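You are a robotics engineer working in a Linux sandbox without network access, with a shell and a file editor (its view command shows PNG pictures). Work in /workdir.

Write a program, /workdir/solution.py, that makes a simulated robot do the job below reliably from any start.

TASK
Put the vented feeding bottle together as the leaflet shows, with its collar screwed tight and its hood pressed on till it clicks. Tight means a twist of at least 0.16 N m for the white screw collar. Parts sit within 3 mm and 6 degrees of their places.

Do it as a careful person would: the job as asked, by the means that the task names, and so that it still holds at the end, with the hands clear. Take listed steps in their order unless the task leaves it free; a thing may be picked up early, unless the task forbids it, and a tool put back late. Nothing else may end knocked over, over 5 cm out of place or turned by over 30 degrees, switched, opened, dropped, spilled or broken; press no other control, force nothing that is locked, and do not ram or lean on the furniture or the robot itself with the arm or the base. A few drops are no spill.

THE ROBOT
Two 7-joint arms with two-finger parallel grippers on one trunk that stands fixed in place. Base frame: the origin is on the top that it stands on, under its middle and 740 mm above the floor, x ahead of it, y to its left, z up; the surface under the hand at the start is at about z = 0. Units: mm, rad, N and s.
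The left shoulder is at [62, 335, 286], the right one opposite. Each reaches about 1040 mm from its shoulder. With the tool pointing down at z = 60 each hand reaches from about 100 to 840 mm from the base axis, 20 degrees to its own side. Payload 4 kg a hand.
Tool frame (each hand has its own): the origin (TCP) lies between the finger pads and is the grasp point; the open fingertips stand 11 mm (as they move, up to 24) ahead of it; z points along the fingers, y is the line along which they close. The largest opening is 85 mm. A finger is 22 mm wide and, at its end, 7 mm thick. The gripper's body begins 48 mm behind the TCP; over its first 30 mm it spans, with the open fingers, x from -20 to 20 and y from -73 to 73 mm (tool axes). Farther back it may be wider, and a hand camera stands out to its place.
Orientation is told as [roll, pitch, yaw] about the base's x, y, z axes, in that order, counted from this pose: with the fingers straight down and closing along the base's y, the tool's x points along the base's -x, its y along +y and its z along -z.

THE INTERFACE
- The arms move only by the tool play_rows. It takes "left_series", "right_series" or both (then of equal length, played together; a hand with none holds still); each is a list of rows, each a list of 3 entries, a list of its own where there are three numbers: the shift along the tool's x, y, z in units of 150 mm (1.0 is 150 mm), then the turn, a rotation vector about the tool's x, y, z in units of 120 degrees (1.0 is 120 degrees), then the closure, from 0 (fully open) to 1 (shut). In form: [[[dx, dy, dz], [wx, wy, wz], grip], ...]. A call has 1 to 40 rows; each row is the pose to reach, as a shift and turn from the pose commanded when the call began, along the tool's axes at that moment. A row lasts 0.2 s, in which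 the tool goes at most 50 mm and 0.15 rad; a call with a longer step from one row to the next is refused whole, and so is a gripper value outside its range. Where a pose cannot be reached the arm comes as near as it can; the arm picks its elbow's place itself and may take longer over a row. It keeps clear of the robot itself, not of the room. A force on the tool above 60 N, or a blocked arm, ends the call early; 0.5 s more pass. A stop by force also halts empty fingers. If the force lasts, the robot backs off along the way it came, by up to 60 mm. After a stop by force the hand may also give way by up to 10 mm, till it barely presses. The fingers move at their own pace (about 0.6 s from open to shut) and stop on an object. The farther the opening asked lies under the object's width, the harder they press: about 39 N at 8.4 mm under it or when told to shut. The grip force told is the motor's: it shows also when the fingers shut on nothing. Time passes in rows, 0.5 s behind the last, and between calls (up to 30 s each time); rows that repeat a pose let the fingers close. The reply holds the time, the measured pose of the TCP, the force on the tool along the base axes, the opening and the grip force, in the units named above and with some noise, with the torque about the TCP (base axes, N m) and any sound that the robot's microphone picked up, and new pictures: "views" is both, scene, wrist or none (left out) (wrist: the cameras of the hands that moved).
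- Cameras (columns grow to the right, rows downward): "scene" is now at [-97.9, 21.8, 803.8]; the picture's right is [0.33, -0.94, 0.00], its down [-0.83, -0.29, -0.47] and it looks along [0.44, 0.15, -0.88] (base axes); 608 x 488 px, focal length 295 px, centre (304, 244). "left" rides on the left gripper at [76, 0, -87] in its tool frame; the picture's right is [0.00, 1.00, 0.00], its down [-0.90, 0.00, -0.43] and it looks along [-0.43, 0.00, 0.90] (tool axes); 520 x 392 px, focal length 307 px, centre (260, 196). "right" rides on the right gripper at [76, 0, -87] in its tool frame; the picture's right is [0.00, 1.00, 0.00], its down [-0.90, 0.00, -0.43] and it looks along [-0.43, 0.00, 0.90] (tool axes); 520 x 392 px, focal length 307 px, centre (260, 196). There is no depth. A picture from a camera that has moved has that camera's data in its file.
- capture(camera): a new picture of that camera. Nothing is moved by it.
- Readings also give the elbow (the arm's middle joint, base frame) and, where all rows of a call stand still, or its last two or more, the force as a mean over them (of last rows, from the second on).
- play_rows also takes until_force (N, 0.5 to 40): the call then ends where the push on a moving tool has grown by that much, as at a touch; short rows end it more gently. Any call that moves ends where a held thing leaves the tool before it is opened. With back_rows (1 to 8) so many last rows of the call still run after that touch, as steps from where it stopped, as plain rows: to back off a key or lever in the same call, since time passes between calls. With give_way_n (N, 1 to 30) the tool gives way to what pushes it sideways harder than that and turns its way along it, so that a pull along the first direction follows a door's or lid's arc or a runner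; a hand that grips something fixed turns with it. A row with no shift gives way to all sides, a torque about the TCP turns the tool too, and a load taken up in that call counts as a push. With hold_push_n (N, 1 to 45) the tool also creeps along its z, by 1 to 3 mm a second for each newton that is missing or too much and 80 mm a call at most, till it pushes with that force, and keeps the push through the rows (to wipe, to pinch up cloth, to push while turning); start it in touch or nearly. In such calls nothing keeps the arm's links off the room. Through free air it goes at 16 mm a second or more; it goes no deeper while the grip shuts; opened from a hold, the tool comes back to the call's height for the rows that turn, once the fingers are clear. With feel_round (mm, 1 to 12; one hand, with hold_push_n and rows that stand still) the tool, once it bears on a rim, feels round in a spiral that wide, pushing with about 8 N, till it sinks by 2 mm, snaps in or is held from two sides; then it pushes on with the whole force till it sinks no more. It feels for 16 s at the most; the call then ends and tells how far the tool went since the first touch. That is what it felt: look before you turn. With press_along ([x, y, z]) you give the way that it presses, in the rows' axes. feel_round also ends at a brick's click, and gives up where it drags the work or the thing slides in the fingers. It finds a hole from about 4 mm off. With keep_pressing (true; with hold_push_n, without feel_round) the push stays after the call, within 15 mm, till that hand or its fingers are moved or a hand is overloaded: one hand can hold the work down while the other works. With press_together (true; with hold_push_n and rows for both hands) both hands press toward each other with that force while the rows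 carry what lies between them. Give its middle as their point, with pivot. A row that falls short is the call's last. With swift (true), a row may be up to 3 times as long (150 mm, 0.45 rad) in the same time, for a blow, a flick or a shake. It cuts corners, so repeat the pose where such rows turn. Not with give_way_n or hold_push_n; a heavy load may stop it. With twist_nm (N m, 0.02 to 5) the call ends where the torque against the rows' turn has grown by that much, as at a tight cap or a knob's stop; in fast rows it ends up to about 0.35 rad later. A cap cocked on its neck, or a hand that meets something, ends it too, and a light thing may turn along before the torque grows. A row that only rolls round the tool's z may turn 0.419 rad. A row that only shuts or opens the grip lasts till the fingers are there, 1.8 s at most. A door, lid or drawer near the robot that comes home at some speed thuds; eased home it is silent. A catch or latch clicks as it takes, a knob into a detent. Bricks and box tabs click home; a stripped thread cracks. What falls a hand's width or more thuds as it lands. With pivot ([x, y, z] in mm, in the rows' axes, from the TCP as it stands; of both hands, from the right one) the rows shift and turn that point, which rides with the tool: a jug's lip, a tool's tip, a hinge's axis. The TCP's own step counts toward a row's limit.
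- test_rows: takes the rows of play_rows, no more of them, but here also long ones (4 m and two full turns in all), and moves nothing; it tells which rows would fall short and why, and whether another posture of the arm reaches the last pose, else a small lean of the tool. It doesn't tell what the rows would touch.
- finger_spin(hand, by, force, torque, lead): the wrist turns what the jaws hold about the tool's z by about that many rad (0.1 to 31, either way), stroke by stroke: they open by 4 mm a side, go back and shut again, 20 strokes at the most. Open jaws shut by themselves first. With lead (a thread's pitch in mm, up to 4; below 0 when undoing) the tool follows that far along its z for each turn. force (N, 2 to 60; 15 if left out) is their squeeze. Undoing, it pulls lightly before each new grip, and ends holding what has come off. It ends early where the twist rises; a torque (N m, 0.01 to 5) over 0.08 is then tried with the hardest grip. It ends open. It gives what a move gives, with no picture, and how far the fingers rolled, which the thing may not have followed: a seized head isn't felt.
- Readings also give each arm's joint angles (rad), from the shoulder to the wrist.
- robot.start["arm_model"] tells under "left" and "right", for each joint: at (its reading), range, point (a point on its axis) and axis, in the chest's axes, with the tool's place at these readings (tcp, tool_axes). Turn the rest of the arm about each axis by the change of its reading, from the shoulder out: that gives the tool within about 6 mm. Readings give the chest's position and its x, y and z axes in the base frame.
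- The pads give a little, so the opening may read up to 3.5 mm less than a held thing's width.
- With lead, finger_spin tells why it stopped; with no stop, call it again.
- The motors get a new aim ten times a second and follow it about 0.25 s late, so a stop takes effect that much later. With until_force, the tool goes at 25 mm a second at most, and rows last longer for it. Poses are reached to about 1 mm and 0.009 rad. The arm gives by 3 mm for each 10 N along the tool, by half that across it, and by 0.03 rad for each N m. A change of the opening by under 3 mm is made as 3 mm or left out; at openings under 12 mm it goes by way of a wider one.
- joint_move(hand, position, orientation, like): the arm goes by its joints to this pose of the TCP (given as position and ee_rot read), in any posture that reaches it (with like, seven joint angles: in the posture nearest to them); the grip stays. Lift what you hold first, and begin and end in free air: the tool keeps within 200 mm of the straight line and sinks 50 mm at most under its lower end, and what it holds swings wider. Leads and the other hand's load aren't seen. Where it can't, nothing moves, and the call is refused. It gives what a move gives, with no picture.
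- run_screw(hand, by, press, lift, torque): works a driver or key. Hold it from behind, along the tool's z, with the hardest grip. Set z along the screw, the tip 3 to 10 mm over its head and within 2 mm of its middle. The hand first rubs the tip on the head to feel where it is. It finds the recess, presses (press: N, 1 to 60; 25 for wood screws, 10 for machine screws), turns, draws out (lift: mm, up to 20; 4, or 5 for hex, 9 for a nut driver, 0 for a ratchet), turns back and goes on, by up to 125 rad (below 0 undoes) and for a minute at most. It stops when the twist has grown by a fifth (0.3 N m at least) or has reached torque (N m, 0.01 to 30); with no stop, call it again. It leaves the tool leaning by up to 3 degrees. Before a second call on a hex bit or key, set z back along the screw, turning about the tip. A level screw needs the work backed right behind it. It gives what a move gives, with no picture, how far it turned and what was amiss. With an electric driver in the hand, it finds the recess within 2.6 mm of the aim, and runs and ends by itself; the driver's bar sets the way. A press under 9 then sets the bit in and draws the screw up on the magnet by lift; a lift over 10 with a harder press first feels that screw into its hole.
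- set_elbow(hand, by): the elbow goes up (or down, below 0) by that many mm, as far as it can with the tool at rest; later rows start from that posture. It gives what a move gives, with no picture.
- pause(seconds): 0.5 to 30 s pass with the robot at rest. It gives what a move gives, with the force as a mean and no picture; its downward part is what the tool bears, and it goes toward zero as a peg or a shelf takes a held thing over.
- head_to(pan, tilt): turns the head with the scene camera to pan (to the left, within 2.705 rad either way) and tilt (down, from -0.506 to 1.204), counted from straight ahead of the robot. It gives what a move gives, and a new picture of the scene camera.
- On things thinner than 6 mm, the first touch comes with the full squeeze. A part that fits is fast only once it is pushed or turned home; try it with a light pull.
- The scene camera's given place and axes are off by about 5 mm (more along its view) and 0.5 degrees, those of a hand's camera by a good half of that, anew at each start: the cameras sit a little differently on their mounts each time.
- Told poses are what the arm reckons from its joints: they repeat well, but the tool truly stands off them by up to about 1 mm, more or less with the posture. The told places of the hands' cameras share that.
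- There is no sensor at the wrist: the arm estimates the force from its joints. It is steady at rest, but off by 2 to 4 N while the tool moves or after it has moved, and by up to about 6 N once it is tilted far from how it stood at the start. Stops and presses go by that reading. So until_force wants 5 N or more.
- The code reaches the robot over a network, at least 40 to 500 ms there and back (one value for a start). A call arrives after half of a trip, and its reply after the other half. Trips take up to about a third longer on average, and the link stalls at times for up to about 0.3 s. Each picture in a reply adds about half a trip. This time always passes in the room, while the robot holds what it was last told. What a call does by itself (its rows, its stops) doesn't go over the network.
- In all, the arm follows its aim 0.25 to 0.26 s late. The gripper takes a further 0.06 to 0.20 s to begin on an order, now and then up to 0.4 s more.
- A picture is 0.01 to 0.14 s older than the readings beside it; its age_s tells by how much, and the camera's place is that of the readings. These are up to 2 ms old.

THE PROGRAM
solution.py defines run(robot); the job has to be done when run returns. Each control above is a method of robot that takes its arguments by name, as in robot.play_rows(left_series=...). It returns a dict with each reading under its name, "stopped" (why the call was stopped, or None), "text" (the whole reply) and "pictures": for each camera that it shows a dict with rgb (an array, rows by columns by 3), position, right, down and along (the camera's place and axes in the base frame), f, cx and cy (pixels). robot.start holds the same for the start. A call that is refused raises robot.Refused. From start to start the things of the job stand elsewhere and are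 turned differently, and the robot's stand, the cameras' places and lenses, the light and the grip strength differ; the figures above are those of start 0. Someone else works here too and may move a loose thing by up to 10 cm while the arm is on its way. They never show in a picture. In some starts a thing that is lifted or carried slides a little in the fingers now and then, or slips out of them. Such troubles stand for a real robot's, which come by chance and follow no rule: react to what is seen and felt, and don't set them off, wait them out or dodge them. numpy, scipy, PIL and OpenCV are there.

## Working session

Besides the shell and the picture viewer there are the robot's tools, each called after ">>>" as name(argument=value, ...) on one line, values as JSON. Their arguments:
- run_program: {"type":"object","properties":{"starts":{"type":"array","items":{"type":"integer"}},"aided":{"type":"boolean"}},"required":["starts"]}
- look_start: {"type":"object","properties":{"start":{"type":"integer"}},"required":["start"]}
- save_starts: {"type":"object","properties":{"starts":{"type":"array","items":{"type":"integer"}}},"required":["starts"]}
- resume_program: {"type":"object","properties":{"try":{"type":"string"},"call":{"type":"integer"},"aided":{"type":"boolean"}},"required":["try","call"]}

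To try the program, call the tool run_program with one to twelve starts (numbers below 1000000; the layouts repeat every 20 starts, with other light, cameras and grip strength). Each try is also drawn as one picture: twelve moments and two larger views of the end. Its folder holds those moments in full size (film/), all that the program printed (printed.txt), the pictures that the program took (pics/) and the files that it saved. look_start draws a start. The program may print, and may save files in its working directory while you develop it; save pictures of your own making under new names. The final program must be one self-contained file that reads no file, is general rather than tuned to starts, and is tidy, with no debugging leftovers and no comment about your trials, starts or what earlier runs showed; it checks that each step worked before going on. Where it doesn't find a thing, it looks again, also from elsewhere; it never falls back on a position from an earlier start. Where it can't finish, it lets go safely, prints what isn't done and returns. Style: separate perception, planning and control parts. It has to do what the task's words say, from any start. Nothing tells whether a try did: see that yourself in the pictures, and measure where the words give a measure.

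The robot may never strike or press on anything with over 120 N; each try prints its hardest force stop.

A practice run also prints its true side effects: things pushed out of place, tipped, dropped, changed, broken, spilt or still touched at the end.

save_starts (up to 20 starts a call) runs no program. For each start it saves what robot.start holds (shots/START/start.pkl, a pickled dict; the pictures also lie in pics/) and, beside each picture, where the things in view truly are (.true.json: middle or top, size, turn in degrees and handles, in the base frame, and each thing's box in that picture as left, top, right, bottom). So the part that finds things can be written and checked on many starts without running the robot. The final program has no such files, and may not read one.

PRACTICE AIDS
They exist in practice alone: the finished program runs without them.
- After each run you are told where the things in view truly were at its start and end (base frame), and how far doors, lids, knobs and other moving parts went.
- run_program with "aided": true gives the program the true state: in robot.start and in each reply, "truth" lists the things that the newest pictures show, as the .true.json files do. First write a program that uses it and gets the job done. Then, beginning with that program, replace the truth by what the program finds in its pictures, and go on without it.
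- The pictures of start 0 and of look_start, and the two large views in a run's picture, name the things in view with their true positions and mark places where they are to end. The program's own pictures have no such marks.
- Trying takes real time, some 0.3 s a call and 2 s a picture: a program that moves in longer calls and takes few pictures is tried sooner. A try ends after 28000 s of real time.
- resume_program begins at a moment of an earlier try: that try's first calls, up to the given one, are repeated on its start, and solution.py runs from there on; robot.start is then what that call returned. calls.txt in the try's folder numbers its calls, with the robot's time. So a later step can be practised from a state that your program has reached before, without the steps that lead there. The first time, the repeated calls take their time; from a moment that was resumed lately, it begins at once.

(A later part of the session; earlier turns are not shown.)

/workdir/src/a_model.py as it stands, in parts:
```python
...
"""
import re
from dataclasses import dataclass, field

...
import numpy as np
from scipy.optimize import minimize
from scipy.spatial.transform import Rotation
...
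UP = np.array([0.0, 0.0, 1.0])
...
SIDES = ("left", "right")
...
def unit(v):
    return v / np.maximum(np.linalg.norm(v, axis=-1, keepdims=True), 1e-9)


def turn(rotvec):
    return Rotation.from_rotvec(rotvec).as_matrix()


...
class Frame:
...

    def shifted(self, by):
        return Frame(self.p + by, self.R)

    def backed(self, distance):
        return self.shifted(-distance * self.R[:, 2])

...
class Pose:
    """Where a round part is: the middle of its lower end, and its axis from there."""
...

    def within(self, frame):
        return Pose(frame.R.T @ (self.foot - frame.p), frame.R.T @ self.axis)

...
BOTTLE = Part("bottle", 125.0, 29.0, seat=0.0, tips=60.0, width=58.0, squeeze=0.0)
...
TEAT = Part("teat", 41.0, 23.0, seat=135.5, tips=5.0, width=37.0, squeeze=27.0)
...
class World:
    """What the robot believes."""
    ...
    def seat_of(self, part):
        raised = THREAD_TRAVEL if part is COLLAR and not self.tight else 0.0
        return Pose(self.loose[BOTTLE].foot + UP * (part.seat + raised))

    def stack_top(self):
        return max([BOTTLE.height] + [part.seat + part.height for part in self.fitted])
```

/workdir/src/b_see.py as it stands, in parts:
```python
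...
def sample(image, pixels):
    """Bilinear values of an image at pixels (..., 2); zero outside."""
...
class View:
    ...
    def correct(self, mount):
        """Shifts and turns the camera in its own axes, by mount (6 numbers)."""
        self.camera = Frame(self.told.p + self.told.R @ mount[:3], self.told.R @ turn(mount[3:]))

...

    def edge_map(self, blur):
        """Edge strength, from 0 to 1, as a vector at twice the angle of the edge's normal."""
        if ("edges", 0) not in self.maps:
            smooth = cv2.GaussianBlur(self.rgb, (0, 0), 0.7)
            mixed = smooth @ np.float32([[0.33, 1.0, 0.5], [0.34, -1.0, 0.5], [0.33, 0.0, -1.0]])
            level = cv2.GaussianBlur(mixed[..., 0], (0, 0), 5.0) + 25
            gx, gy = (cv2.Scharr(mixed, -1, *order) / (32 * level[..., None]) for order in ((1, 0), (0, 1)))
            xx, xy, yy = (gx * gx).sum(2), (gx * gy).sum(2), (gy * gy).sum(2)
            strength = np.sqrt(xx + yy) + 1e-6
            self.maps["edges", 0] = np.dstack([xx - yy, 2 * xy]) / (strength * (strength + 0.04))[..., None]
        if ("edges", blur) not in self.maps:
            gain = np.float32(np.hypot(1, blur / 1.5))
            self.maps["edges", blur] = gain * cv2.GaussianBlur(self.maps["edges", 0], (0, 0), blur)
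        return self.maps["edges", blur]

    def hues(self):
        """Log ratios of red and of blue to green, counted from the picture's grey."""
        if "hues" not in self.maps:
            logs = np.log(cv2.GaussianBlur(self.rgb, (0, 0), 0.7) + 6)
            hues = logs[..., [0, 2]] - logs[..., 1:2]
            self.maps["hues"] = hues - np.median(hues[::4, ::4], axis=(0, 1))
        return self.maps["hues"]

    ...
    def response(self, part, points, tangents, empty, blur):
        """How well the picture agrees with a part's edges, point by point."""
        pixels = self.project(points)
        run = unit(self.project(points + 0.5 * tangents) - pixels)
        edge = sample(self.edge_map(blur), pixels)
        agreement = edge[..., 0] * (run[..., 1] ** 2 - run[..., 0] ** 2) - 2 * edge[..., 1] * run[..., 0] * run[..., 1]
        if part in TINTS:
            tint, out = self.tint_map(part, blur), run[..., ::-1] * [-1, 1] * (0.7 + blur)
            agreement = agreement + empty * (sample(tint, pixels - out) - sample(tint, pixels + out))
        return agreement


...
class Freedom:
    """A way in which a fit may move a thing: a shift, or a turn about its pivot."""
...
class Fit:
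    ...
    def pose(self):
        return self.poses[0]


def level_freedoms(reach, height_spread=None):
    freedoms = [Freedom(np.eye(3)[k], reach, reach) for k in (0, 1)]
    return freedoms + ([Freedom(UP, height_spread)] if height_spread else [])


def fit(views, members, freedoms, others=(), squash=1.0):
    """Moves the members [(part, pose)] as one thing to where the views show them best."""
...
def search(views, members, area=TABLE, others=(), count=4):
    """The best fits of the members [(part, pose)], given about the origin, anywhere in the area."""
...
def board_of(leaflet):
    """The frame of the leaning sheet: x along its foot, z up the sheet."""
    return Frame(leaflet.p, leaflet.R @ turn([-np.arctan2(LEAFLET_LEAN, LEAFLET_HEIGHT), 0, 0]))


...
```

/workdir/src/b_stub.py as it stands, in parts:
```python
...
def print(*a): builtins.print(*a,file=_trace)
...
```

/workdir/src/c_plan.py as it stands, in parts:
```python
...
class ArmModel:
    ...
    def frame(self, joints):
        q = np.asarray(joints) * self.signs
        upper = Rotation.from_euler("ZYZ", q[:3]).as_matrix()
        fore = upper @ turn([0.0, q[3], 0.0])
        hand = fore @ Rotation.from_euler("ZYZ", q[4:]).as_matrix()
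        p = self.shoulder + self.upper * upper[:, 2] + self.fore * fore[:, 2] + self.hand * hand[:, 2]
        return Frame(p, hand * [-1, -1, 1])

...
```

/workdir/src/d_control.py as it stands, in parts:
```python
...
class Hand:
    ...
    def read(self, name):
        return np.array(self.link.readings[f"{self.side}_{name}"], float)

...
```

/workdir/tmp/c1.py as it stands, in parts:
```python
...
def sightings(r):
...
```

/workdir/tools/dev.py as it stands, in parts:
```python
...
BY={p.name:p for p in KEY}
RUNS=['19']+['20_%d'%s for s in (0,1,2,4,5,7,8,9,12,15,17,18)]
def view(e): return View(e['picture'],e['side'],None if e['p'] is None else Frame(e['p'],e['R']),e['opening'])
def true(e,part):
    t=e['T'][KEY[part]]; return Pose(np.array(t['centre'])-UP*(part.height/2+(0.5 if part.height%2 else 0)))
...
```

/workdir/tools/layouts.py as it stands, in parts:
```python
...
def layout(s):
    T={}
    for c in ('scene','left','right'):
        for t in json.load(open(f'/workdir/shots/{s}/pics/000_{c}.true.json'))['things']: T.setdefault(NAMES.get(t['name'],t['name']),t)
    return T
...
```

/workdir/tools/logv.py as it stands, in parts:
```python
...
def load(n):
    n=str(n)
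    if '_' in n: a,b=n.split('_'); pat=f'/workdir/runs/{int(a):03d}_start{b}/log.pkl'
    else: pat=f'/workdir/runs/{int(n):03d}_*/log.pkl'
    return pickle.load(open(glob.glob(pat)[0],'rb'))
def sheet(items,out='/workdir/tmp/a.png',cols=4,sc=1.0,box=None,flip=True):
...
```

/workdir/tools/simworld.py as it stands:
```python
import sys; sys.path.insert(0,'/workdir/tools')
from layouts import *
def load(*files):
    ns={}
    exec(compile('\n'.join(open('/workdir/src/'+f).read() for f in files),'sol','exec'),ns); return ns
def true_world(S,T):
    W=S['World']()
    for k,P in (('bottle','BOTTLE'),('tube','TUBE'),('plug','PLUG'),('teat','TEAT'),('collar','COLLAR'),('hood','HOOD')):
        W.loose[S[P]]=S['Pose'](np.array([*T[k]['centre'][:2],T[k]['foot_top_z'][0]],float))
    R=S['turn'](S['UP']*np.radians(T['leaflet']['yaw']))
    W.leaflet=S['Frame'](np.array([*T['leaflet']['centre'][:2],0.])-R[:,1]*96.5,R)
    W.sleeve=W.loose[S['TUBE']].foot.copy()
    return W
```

```bash
cd /workdir; cp -r src src_old; python3 - <<'E'
import re
p='src/a_model.py'; s=open(p).read()
s=s.replace("import re\nfrom dataclasses","from dataclasses").replace("from scipy.optimize import minimize","from scipy.optimize import least_squares, minimize")
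s=s.replace('''    def within(self, frame):
''','''    def shifted(self, by):
        return Pose(self.foot + by, self.axis)

    def within(self, frame):
''')
s=s.replace('''    def stack_top(self):
        return max([BOTTLE.height] + [part.seat + part.height for part in self.fitted])
''','''    def stack_top(self):
        return max([BOTTLE.height] + [self.seat_of(part).foot[2] + part.height for part in self.fitted])

    def members(self, thing):
        """The parts [(part, pose)] to know a thing by: for the bottle, the two on top."""
        if thing is not BOTTLE:
            return [(thing, self.loose[thing])]
        return [(part, self.seat_of(part)) for part in ([BOTTLE] + self.fitted)[:-3:-1]]

    def others(self, thing):
        """The parts [(part, pose)] that may hide a thing."""
        loose = [(part, pose) for part, pose in self.loose.items() if part not in (thing, BOTTLE)]
        return loose + [(part, self.seat_of(part)) for part in self.fitted if thing is not BOTTLE]

    def has_room(self, thing, pose):
        """Whether the thing can be there without standing in another one."""
        middle = pose.at(thing.height / 2)
        return all(np.hypot(*(at.at(part.height / 2) - middle)[:2]) > 0.7 * (part.radius + thing.radius)
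                   for part, at in self.loose.items() if part is not thing)
''')
open(p,'w').write(s)
p='src/b_see.py'; s=open(p).read()
old=s[s.index("    def edge_map(self, blur):"):s.index("    def hues(self):")]
new='''    def edge_map(self, blur, faint):
        """Edge strength, from 0 to 1, as a vector at twice the angle of the edge's normal."""
        grain, knee = (1.0, 0.004) if faint else (0.7, 0.04)
        if (faint, 0) not in self.maps:
            smooth = cv2.GaussianBlur(self.rgb, (0, 0), grain)
            mixed = smooth @ np.float32([[0.33, 1.0, 0.5], [0.34, -1.0, 0.5], [0.33, 0.0, -1.0]])
            level = cv2.GaussianBlur(mixed[..., 0], (0, 0), 5.0) + 25
            gx, gy = (cv2.Scharr(mixed, -1, *order) / (32 * level[..., None]) for order in ((1, 0), (0, 1)))
            xx, xy, yy = (gx * gx).sum(2), (gx * gy).sum(2), (gy * gy).sum(2)
            strength = np.sqrt(xx + yy) + 1e-6
            self.maps[faint, 0] = np.dstack([xx - yy, 2 * xy]) / (strength * (strength + knee))[..., None]
        if (faint, blur) not in self.maps:
            gain = np.float32(np.hypot(1, blur / (2.1 * grain)))
            self.maps[faint, blur] = gain * cv2.GaussianBlur(self.maps[faint, 0], (0, 0), blur)
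        return self.maps[faint, blur]

'''
s=s.replace(old,new).replace("sample(self.edge_map(blur), pixels)","sample(self.edge_map(blur, faint=part is BOTTLE), pixels)")
s+='''

class Calibration:
    """How a hand's camera sits off its told place, from several views of things that stood still."""
    SPREAD = np.array([3.0, 3.0, 5.0, 0.005, 0.005, 0.005])

    def __init__(self):
        self.mount = np.zeros(6)
        self.heights = []       # for each thing, the height expected and how far that may be off
        self.sightings = []     # the thing's number, the camera's told place and axes, the point as it saw it

    def begin(self, height, spread):
        self.heights.append((height, spread))

    def add(self, view, point):
        """Takes a sighting of the latest thing, and returns the place that now fits it best."""
        seen = (point - view.camera.p) @ view.camera.R
        self.sightings.append((len(self.heights) - 1, view.told.p, view.told.R, seen))
        things, eyes, axes, seen = (np.array(column) for column in zip(*self.sightings))
        heights, spreads = np.array(self.heights).T
        ranges = np.linalg.norm(seen, axis=1, keepdims=True)
        rays = np.einsum("nij,nj->ni", axes, seen / ranges)

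        def points(mount):
            return eyes + np.einsum("nij,nj->ni", axes, mount[:3] + seen @ turn(mount[3:]).T)

        def misses(unknowns):
            mount, places = unknowns[:6], unknowns[6:].reshape(-1, 3)
            off = points(mount) - places[things]
            deep = (off * rays).sum(axis=1, keepdims=True)
            errors = np.hstack([(off - deep * rays) / (0.25 + ranges / 1000), deep / (ranges / 110) ** 2])
            return np.r_[errors.ravel(), mount / self.SPREAD, (places[:, 2] - heights) / spreads]

        places = np.zeros((len(heights), 3))
        places[things] = points(self.mount)
        best = least_squares(misses, np.r_[self.mount, places.ravel()], loss="soft_l1",
                             x_scale=np.r_[self.SPREAD, np.full(places.size, 3.0)]).x
        self.mount = best[:6]
        last = points(self.mount)[-1]
        return last + rays[-1] * (best[-1] - last[2]) / rays[-1, 2]
'''
open(p,'w').write(s)
E
export OMP_NUM_THREADS=1 OPENBLAS_NUM_THREADS=1; cat > tmp/c4.py <<'E'
import sys,pickle; sys.path.insert(0,'tools')
from dev import *
def job(r):
    C={s:Calibration() for s in SIDES}; out=[]; cur=None; L=load(r); pose=None
    for i,e in enumerate(L):
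        if e['tag'] not in('pick','swivel','screw'): cur=None; continue
        part=BY[e['part']]; t=true(e,part); c=C[e['side']]
        if t.foot[2]>50 and r in('20_4','20_5','20_15'): continue
        if cur!=(part,tuple(t.foot)):
            cur=(part,tuple(t.foot)); z=4 if t.foot[2]<50 else 120; c.begin(z+part.tips,.4 if z==4 else 1.5); pose=Pose(np.r_[t.foot[:2]+[3,-2],z])
        v=view(e); v.correct(c.mount); ray=unit(pose.at(part.tips)-v.camera.p); a=unit(np.cross(ray,v.camera.R[:,0])); b=np.cross(ray,a)
        mem=[(part,pose)]+([(TEAT,Pose(np.r_[pose.foot[:2],pose.foot[2]+15.5]))] if pose.foot[2]>50 else [])
        f=fit([v],mem,[Freedom(a,6,11),Freedom(b,6,11),Freedom(ray,5)])
        t0=time.time(); pose=Pose(c.add(v,f.pose.at(part.tips))-UP*part.tips)
        if L[i+1]['tag'] in('held','spun'): d=pose.foot-t.foot; out.append((part.name+e['tag'],np.r_[d@v.frame.R[:,:2],d[2],f.score,time.time()-t0]))
    return out,{s:c.mount for s,c in C.items()}
from multiprocessing import Pool
M=pickle.load(open('tmp/mounts.pkl','rb')); res=Pool(2).map(job,RUNS,1)
for r,(o,m) in zip(RUNS,res): print(r,[np.round(x[1][:2],1).tolist() for x in o],{s:(m[s]-M[r][1][s])[:3] for s in M[r][1]})
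O=sum([x[0] for x in res],[])
for k in sorted({o[0] for o in O}):
    d=np.array([o[1] for o in O if o[0]==k]); print(k,d.mean(0),d.std(0)[:3],d[:,3].min())
E
python3 tmp/c4.py
```

```text
19 [[-0.9, -2.5], [-0.3, -2.2], [-2.6, -0.1], [-3.8, 0.6], [-3.4, -0.1], [-4.6, -0.4]] {'left': array([-0.21,  3.42,  1.7 ]), 'right': array([-2.24,  0.52,  0.89])}
20_0 [[0.6, 0.3], [0.2, 0.2], [0.1, 0.3], [0.2, -0.1], [-0.4, -0.0], [0.8, -0.0]] {'left': array([-0.1 , -0.28,  0.06]), 'right': array([ 0.11,  0.11, -0.26])}
20_1 [[-0.4, 0.0], [0.3, -0.0], [1.0, 0.8], [-0.1, 0.6], [0.8, 0.0], [-0.2, 0.6]] {'right': array([ 0.62, -0.11,  0.19])}
20_2 [[0.4, -0.7], [0.9, 0.9], [-0.3, 0.4], [0.1, -0.3], [1.5, -0.1], [-0.9, -0.3]] {'left': array([0.09, 0.44, 0.06]), 'right': array([-0.07, -0.42,  0.65])}
20_4 [[-0.1, 0.1], [0.3, -0.7], [-0.8, 0.1], [-0.4, -0.4], [-0.2, 0.2]] {'left': array([ 0.38,  0.38, -0.12]), 'right': array([-0.13,  0.41, -0.84])}
20_5 [[-0.1, -0.8], [-0.9, -0.6], [-0.8, -0.3], [0.6, -0.8], [0.4, -0.6]] {'left': array([-0.59, -0.34, -1.25]), 'right': array([-0.44,  0.35, -0.21])}
20_7 [[0.5, -0.6], [1.1, -0.9], [0.7, 0.8], [-0.2, 0.8], [0.2, -0.4], [-0.0, 1.6]] {'right': array([0.69, 0.06, 0.36])}
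20_8 [[-0.2, 0.5], [0.4, -0.2], [-0.3, -0.2], [0.3, -0.2], [0.0, -0.1], [0.5, 0.6]] {'left': array([ 0.17, -0.2 , -0.87]), 'right': array([-0.22,  0.24, -0.05])}
20_9 [[1.1, -0.6], [0.9, -0.8], [0.8, 0.2], [0.5, -0.1], [0.5, -0.3], [0.8, -0.1]] {'left': array([-0.25, -0.29, -0.3 ]), 'right': array([-0.03, -1.27, -1.74])}
20_12 [[-0.1, -0.2], [0.4, -0.0], [-0.6, 0.9], [-0.0, 0.8], [-0.1, -0.4], [1.1, -0.4]] {'left': array([ 0.52,  0.54, -0.55]), 'right': array([-0.22,  0.03, -0.02])}
20_15 [[-0.8, 0.5], [-0.5, 0.6], [-0.7, 0.3], [-0.3, 0.9], [-1.1, 0.4]] {'right': array([ 0.64,  0.69, -0.08])}
20_17 [[-1.4, 0.4], [-0.7, 1.1], [-1.2, 0.5], [-0.9, 1.2], [-0.1, 1.2], [-0.8, 1.3]] {'right': array([ 0.99,  0.81, -0.49])}
20_18 [[-0.1, -0.2], [0.5, -0.6], [0.6, -0.2], [0.1, -0.9], [0.4, -1.1], [0.8, 0.3]] {'right': array([-0.4 , -0.04,  0.09])}
hoodpick [-0.27  0.25 -0.13  0.64  0.01] [1.44 0.62 0.11] 0.5216008201233459
screw collarpick [-0.31  0.16 -0.    0.57  0.01] [1.09 0.66 0.03] 0.5458266301058861
screw collarscrew [-0.06 -0.14  0.15  0.56  0.  ] [1.22 0.55 0.21] 0.5089553426256279
teatpick [-0.31  0.27 -0.01  0.85  0.01] [0.94 0.4  0.03] 0.7942389317884828
vent plugpick [ 0.19 -0.25  0.02  0.76  0.  ] [0.6  0.84 0.07] 0.363415889836939
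vent tubepick [-0.1  -0.29 -0.    0.71  0.  ] [0.65 0.79 0.02] 0.6049076339446521
```

```bash
cd /workdir; export OMP_NUM_THREADS=1 OPENBLAS_NUM_THREADS=1; cat > tmp/c5.py <<'E'
import sys,pickle; sys.path.insert(0,'tools')
from dev import *
R=pickle.load(open('tmp/mounts.pkl','rb'))
def job(r):
    M=R[r][1]; L=load(r); out=[]; W=simworld.true_world(S,layout(int(r.split('_')[1]) if '_' in r else 3)); W=World(dict(W.loose),[],W.leaflet); cur=None;n=0
    for i,e in enumerate(L):
        tag=e['tag']
        if tag=='held': cur=BY[e['part']]; W.loose.pop(cur,None)
        if tag=='seated': W.fitted.append(cur)
        if tag=='tight': W.tight=True
        if tag=='seated' and np.linalg.norm(true(e,cur).foot-W.seat_of(cur).foot)>9: break
        n=n+1 if tag=='pick' else 0
        if tag not in('pick','stack','seated','holder','screw','tight','clicked'): continue
        thing=BY[e['part']] if tag=='pick' else BOTTLE
        W.loose[thing]=Pose(np.r_[true(e,thing).foot[:2],4*(thing is not BOTTLE)])
        v=view(e); v.correct(M.get(e['side'],np.zeros(6))); v.board=board_of(W.leaflet)
        oth=W.others(thing)+([(cur,true(e,cur))] if tag=='stack' else []); mem=W.members(thing); base=W.loose[thing].foot*[1,1,0]
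        f=fit([v],[(p,q.shifted([2,-2,0])) for p,q in mem],level_freedoms(10,1.5),oth); t0=time.time()
        F=search([v],[(p,q.shifted(-base)) for p,q in mem],(base[:2]-132,base[:2]+132),oth) if n<2 else []
        d=[np.linalg.norm((g.pose.foot-base)[:2]) for g in F]
        bad=[g for g,x in zip(F,d) if x>8 and W.has_room(thing,g.pose)]
        out.append((tag+(str(n) if n else '')+' '+mem[0][0].name,r,i,[f.score,f.sights,f.weight,max([g.weight for g in bad]+[0]),max([g.score for g in bad if g.sights>.4]+[0]),min(d+[99]),np.linalg.norm((f.pose.foot-base)[:2]),time.time()-t0]))
    return out
from multiprocessing import Pool
O=sum(Pool(2).map(job,RUNS,1),[])
for k in sorted({o[0] for o in O}):
    o=[o for o in O if o[0]==k]; d=np.array([x[3] for x in o]); w=o[d[:,0].argmin()]
    print(k.ljust(21),len(d),'min score/sights/weight',d[:,:3].min(0),'false w,s',d[:,3:5].max(0),'missed',(d[:,5]>8).sum(),'err %.1f t %.1f'%(d[:,6].max(),d[:,7].max()),w[1:3])
E
python3 tmp/c5.py
```

```text
clicked hood          10 min score/sights/weight [0.55 0.56 0.31] false w,s [0.16 0.3 ] missed 0 err 1.4 t 0.2 ('20_7', 58)
holder screw collar   20 min score/sights/weight [0.22 0.38 0.1 ] false w,s [0.19 0.34] missed 5 err 5.4 t 0.3 ('20_9', 42)
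pick1 hood            10 min score/sights/weight [0.61 1.   0.4 ] false w,s [0.16 0.24] missed 0 err 1.5 t 0.1 ('20_9', 48)
pick1 screw collar    10 min score/sights/weight [0.66 1.   0.44] false w,s [0.12 0.18] missed 0 err 0.8 t 0.2 ('19', 31)
pick1 teat            12 min score/sights/weight [0.78 1.   0.52] false w,s [0.13 0.19] missed 0 err 1.4 t 0.1 ('20_9', 25)
pick1 vent plug       12 min score/sights/weight [0.83 1.   0.55] false w,s [0.18 0.27] missed 0 err 1.0 t 0.1 ('20_9', 17)
pick1 vent tube       13 min score/sights/weight [0.92 1.   0.61] false w,s [0.21 0.31] missed 0 err 0.9 t 0.1 ('19', 7)
pick2 hood            10 min score/sights/weight [0.57 1.   0.38] false w,s [0. 0.] missed 10 err 1.3 t 0.0 ('20_1', 50)
pick2 screw collar    10 min score/sights/weight [0.63 0.85 0.4 ] false w,s [0. 0.] missed 10 err 0.8 t 0.0 ('20_7', 34)
pick2 teat            12 min score/sights/weight [0.83 1.   0.55] false w,s [0. 0.] missed 12 err 1.0 t 0.0 ('20_9', 26)
pick2 vent plug       12 min score/sights/weight [0.83 1.   0.56] false w,s [0. 0.] missed 12 err 1.6 t 0.0 ('20_8', 18)
pick2 vent tube       13 min score/sights/weight [0.72 1.   0.48] false w,s [0. 0.] missed 13 err 0.8 t 0.0 ('20_2', 10)
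pick3 hood            10 min score/sights/weight [0.52 1.   0.35] false w,s [0. 0.] missed 10 err 1.5 t 0.0 ('20_17', 53)
pick3 screw collar    10 min score/sights/weight [0.55 1.   0.37] false w,s [0. 0.] missed 10 err 1.4 t 0.0 ('20_8', 37)
pick3 teat            12 min score/sights/weight [0.81 1.   0.54] false w,s [0. 0.] missed 12 err 1.0 t 0.0 ('20_7', 27)
pick3 vent plug       12 min score/sights/weight [0. 0. 0.] false w,s [0. 0.] missed 12 err 2.8 t 0.0 ('20_1', 19)
pick3 vent tube       13 min score/sights/weight [0.6 1.  0.4] false w,s [0. 0.] missed 13 err 1.4 t 0.0 ('20_2', 11)
pick4 screw collar    1 min score/sights/weight [0.69 1.   0.46] false w,s [0. 0.] missed 1 err 0.3 t 0.0 ('20_7', 36)
pick4 vent plug       3 min score/sights/weight [0.75 1.   0.5 ] false w,s [0. 0.] missed 3 err 0.5 t 0.0 ('20_2', 20)
pick5 screw collar    1 min score/sights/weight [0.6 1.  0.4] false w,s [0. 0.] missed 1 err 0.7 t 0.0 ('20_7', 37)
pick5 vent plug       3 min score/sights/weight [0.71 1.   0.47] false w,s [0. 0.] missed 3 err 0.6 t 0.0 ('20_2', 21)
pick6 vent plug       3 min score/sights/weight [0.36 0.83 0.22] false w,s [0. 0.] missed 3 err 0.9 t 0.0 ('20_2', 22)
screw screw collar    10 min score/sights/weight [0.5  0.67 0.29] false w,s [0.15 0.31] missed 0 err 4.7 t 0.3 ('20_12', 45)
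seated hood           10 min score/sights/weight [0.55 0.56 0.31] false w,s [0.19 0.32] missed 0 err 1.5 t 0.2 ('20_7', 57)
seated screw collar   10 min score/sights/weight [0.49 0.66 0.28] false w,s [0.15 0.29] missed 0 err 1.8 t 0.3 ('19', 38)
seated teat           10 min score/sights/weight [0.81 0.64 0.45] false w,s [0.24 0.42] missed 0 err 1.6 t 0.2 ('20_9', 32)
seated vent plug      12 min score/sights/weight [0.71 0.81 0.44] false w,s [0.17 0.3 ] missed 0 err 1.6 t 0.2 ('20_0', 24)
seated vent tube      12 min score/sights/weight [0.73 0.82 0.46] false w,s [0.24 0.41] missed 0 err 1.6 t 0.3 ('20_1', 16)
stack bottle          13 min score/sights/weight [0.67 1.   0.45] false w,s [0.39 0.58] missed 0 err 1.6 t 0.1 ('20_4', 13)
stack screw collar    10 min score/sights/weight [0.5  0.63 0.3 ] false w,s [0.14 0.25] missed 0 err 1.5 t 0.3 ('20_0', 52)
stack teat            10 min score/sights/weight [0.76 0.67 0.43] false w,s [0.22 0.41] missed 0 err 2.1 t 0.2 ('20_9', 37)
stack vent plug       12 min score/sights/weight [0.82 0.71 0.49] false w,s [0.12 0.21] missed 0 err 1.9 t 0.3 ('20_4', 29)
stack vent tube       12 min score/sights/weight [0.91 0.65 0.52] false w,s [0.18 0.37] missed 0 err 1.7 t 0.3 ('20_7', 21)
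tight screw collar    10 min score/sights/weight [0.51 0.66 0.29] false w,s [0.14 0.3 ] missed 0 err 4.4 t 0.3 ('20_0', 47)
```

```bash
cd /workdir; export OMP_NUM_THREADS=1 OPENBLAS_NUM_THREADS=1; cat > tmp/q.py <<'E'
import sys; sys.path.insert(0,'tools')
from dev import *
ims=[]
for r,ii in (('20_1',(17,18,19)),('20_2',(17,18,19,20,21,22)),('20_9',(41,42)),('20_0',(41,42))):
    L=load(r)
    for i in ii:
        e=L[i]; print(r,i,e['tag'],e['part'],e['p'],e['T']['plug']['centre']); 
        if (r,i) not in (('20_2',20),): ims.append((f"{r} {i}",e['picture']['rgb']))
sheet(ims,cols=4,sc=.85)
for r in RUNS[1:]:
    L=load(r)
    for a,b in zip(L,L[1:]):
        for k in ('bottle','tube','plug','teat','collar','hood'):
            if k in a['T'] and b['tag'] in('pick','swivel','stack','holder') and 8<np.linalg.norm(np.subtract(a['T'][k]['centre'],b['T'][k]['centre'])) and abs(a['T'][k]['centre'][2]-b['T'][k]['centre'][2])<8 and b['T'][k]['centre'][2]<80: print(r,k,a['tag'],a['part'],b['tag'],b['part'],a['T'][k]['centre'],b['T'][k]['centre'])
E
python3 tmp/q.py
```

```text
20_1 17 pick vent plug [ 484.7 -130.6  178.5] [485.0, -131.0, 13.0]
20_1 18 pick vent plug [ 485.6 -130.7   97.4] [485.0, -131.0, 13.0]
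20_1 19 pick vent plug [ 485.2 -131.    37.7] [547.0, -157.0, 13.0]
20_2 17 pick vent plug [217.9  98.6 177.7] [218.0, 98.0, 13.0]
20_2 18 pick vent plug [218.   98.1  98. ] [218.0, 98.0, 13.0]
20_2 19 pick vent plug [218.4  97.4  37.6] [244.0, 140.0, 13.0]
20_2 20 pick vent plug [244.2 139.6 176.7] [244.0, 140.0, 13.0]
20_2 21 pick vent plug [244.  140.3  97.8] [244.0, 140.0, 13.0]
20_2 22 pick vent plug [244.2 140.4  36.9] [244.0, 140.0, 13.0]
20_9 41 holder None [282.8  52.8 180.1] [251.0, 127.0, 136.0]
20_9 42 holder None [275.1  71.4  78.8] [251.0, 127.0, 136.0]
20_0 41 holder None [279.2  64.3 180. ] [238.0, 134.0, 139.0]
20_0 42 holder None [269.1  82.1  77.9] [238.0, 134.0, 139.0]
20_1 plug pick vent plug pick vent plug [485.0, -131.0, 13.0] [547.0, -157.0, 13.0]
20_2 plug pick vent plug pick vent plug [218.0, 98.0, 13.0] [244.0, 140.0, 13.0]
20_7 collar pick screw collar pick screw collar [608.0, -89.0, 21.0] [561.0, -127.0, 21.0]
20_15 collar pick screw collar pick screw collar [697.0, -45.0, 21.0] [697.0, -92.0, 21.0]
20_17 plug pick vent plug pick vent plug [411.0, -119.0, 13.0] [396.0, -93.0, 13.0]
```

View /workdir/tmp/a.png

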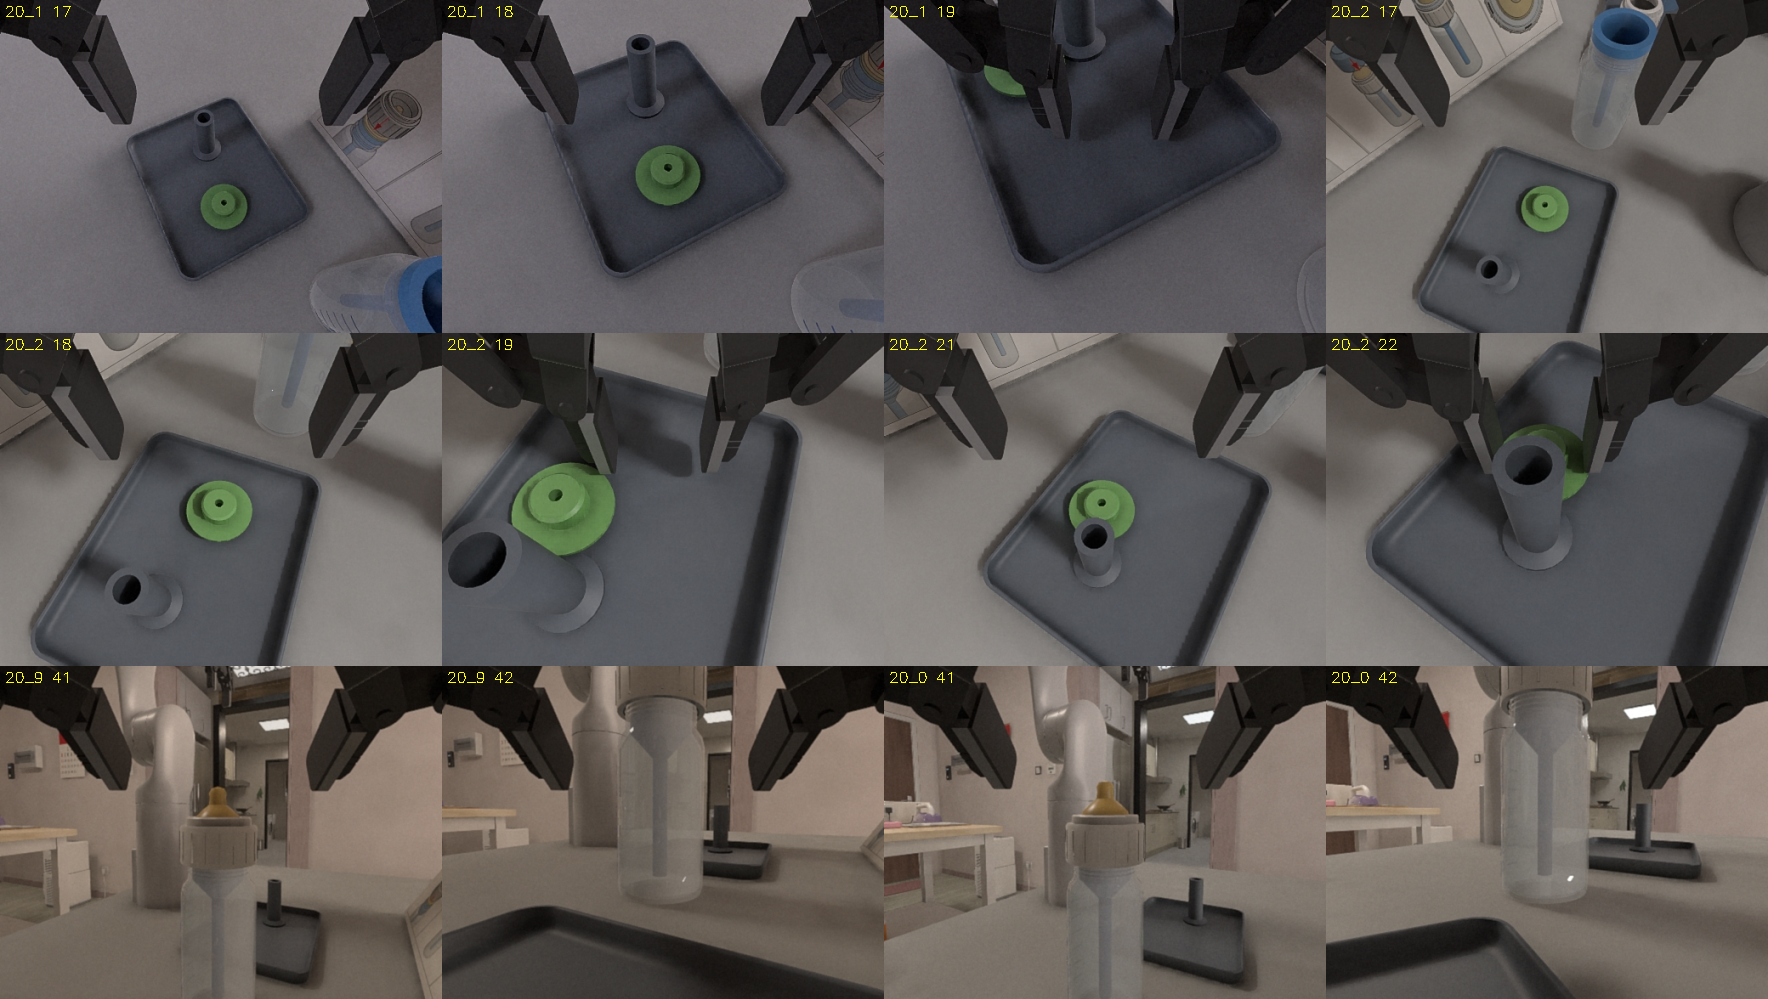

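```bash
cd /workdir; for d in runs/020*; do echo $d $(grep -h "plug touch\|seated vent plug" $d/trace.txt | sed 's/stopped.*//; s/tilt/t/; s/yaw.*//'); done; grep -h "hood touch\|press\|collar touch" runs/020_start{0,1,2}/trace.txt | cut -c1-110; cat tools/simworld.py; cat tmp/p1.py
```

```text
runs/020_start0 vent plug touch [-0.4 0.3 5.4] [ 0.8 -1.3 1.4] seated vent plug off [0. 0. 5.] t 0
runs/020_start1 vent plug touch [-0.6 -0.2 2.6] [ 0. 0.5 -1.3] seated vent plug off [0. 0. 2.] t 0
runs/020_start12 vent plug touch [0. 0.7 0.3] [-0.5 -0.6 0.3] seated vent plug off [0. 1. 0.] t 0
runs/020_start15 vent plug touch [0.1 0.1 2.6] [-1.3 -0.8 2.8] seated vent plug off [0. 1. 3.] t 0
runs/020_start17 vent plug touch [-0.1 0. 3.4] [-0.1 -0.6 0.1] seated vent plug off [-1. 0. 3.] t 0
runs/020_start18 vent plug touch [-0.4 -0.2 0.5] [ 0.7 -0.4 1. ] seated vent plug off [0. 0. 0.] t 0
runs/020_start2 vent plug touch [0.5 0.7 2.8] [-0.6 -0.8 -1.6] seated vent plug off [0. 0. 2.] t 0
runs/020_start4 vent plug touch [-0.4 -0. -0. ] [-0.3 -0.3 -0.1] seated vent plug off [0. 0. 0.] t 0
runs/020_start5 vent plug touch [ 0.6 -0.6 -6.3] [ 0.1 -2. 0.2] seated vent plug off [ 1. 0. -8.] t 0
runs/020_start7 vent plug touch [-0.1 -0.2 3.5] [-1.8 0.1 1.8] seated vent plug off [0. 0. 3.] t 1
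runs/020_start8 vent plug touch [0. 0.5 0.4] [1.1 0.3 0. ] seated vent plug off [0. 0. 0.] t 0
runs/020_start9 vent plug touch [-0.4 0. 0.1] [-2.4 0.7 2.5] seated vent plug off [0. 0. 0.] t 0
screw collar touch [-1.2 -0.5  0.2] [-0.1 -1.7  0.7] stopped in row 34 (right hand): the force on the tool cha
hood touch [-0.3  0.   0.3] [ 1.  -1.8  1.4] stopped in row 24 (left hand): the force on the tool changed
press [-0.1 -0.5  1.4]
press [ 0.7 -1.8  0.2] [ 0.4 -1.9 -0.3] ['heard: snap']
screw collar touch [ 0.1 -0.3 -0.1] [0.9 0.8 0.6] stopped in row 34 (right hand): the force on the tool change
hood touch [-0.8 -0.1  0.3] [0.2 0.4 0.1] stopped in row 25 (right hand): the force on the tool change
press [0.1 0.3 0.8]
press [ 0.6  0.4 -0.4] [ 0.7 -0.9  1.7] ['heard: snap']
screw collar touch [ 0.6 -0.3 -0.3] [ 0.2 -0.5  0.6] stopped in row 33 (left hand): the force on the tool chan
hood touch [ 0.4 -0.4 -0.1] [-0.9  0.2  1.7] stopped in row 25 (left hand): the force on the tool changed
press [ 0.1 -0.3  1.3]
press [ 0.6 -1.   0.1] [ 0.6 -1.3  2.4] ['heard: snap']
import sys; sys.path.insert(0,'/workdir/tools')
from layouts import *
def load(*files):
    ns={}
    exec(compile('\n'.join(open('/workdir/src/'+f).read() for f in files),'sol','exec'),ns); return ns
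def true_world(S,T):
    W=S['World']()
    for k,P in (('bottle','BOTTLE'),('tube','TUBE'),('plug','PLUG'),('teat','TEAT'),('collar','COLLAR'),('hood','HOOD')):
        W.loose[S[P]]=S['Pose'](np.array([*T[k]['centre'][:2],T[k]['foot_top_z'][0]],float))
    R=S['turn'](S['UP']*np.radians(T['leaflet']['yaw']))
    W.leaflet=S['Frame'](np.array([*T['leaflet']['centre'][:2],0.])-R[:,1]*96.5,R)
    W.sleeve=W.loose[S['TUBE']].foot.copy()
    return W
import sys,time; sys.path.insert(0,'tools')
from simworld import *
from lib0 import Kin,to_rpy,rpy
S=load('a_model.py','c_plan.py'); globals().update({k:v for k,v in S.items() if not k.startswith('__')})
st=start(0)
for side in SIDES:
    A=ArmModel(st,side); f=A.frame(st[side+'_joint angles']); print(f.p,st[side+'_position'],to_rpy(f.R)); q=A.joints(f); print(q,Kin(st,side).fk(q)[0], A.joints(A.parked()))
for s in range(20):
    W=true_world(S,layout(s)); P=Planner(start(s),W); out=[]; t=time.time(); fav=None
    for part in ORDER:
        g=P.pick(part,fav)
        if g is None: out.append('NONE')
        else:
            r=np.degrees(to_rpy(g.frame.R)); out.append('%s %4d/%3d %.2f'%(g.side[0],r[2],-r[1],g.merit)); fav=g.side
        del W.loose[part]; W.fitted.append(part)
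        if part is COLLAR:
            g=P.screwing(); out.append('NONE' if g is None else '[hold %s %4d %.2f]'%(g[0].side[0],np.degrees(to_rpy(g[0].frame.R))[2],g[0].merit))
    print('%2d'%s,' | '.join(out),'%.1fs'%(time.time()-t))
```

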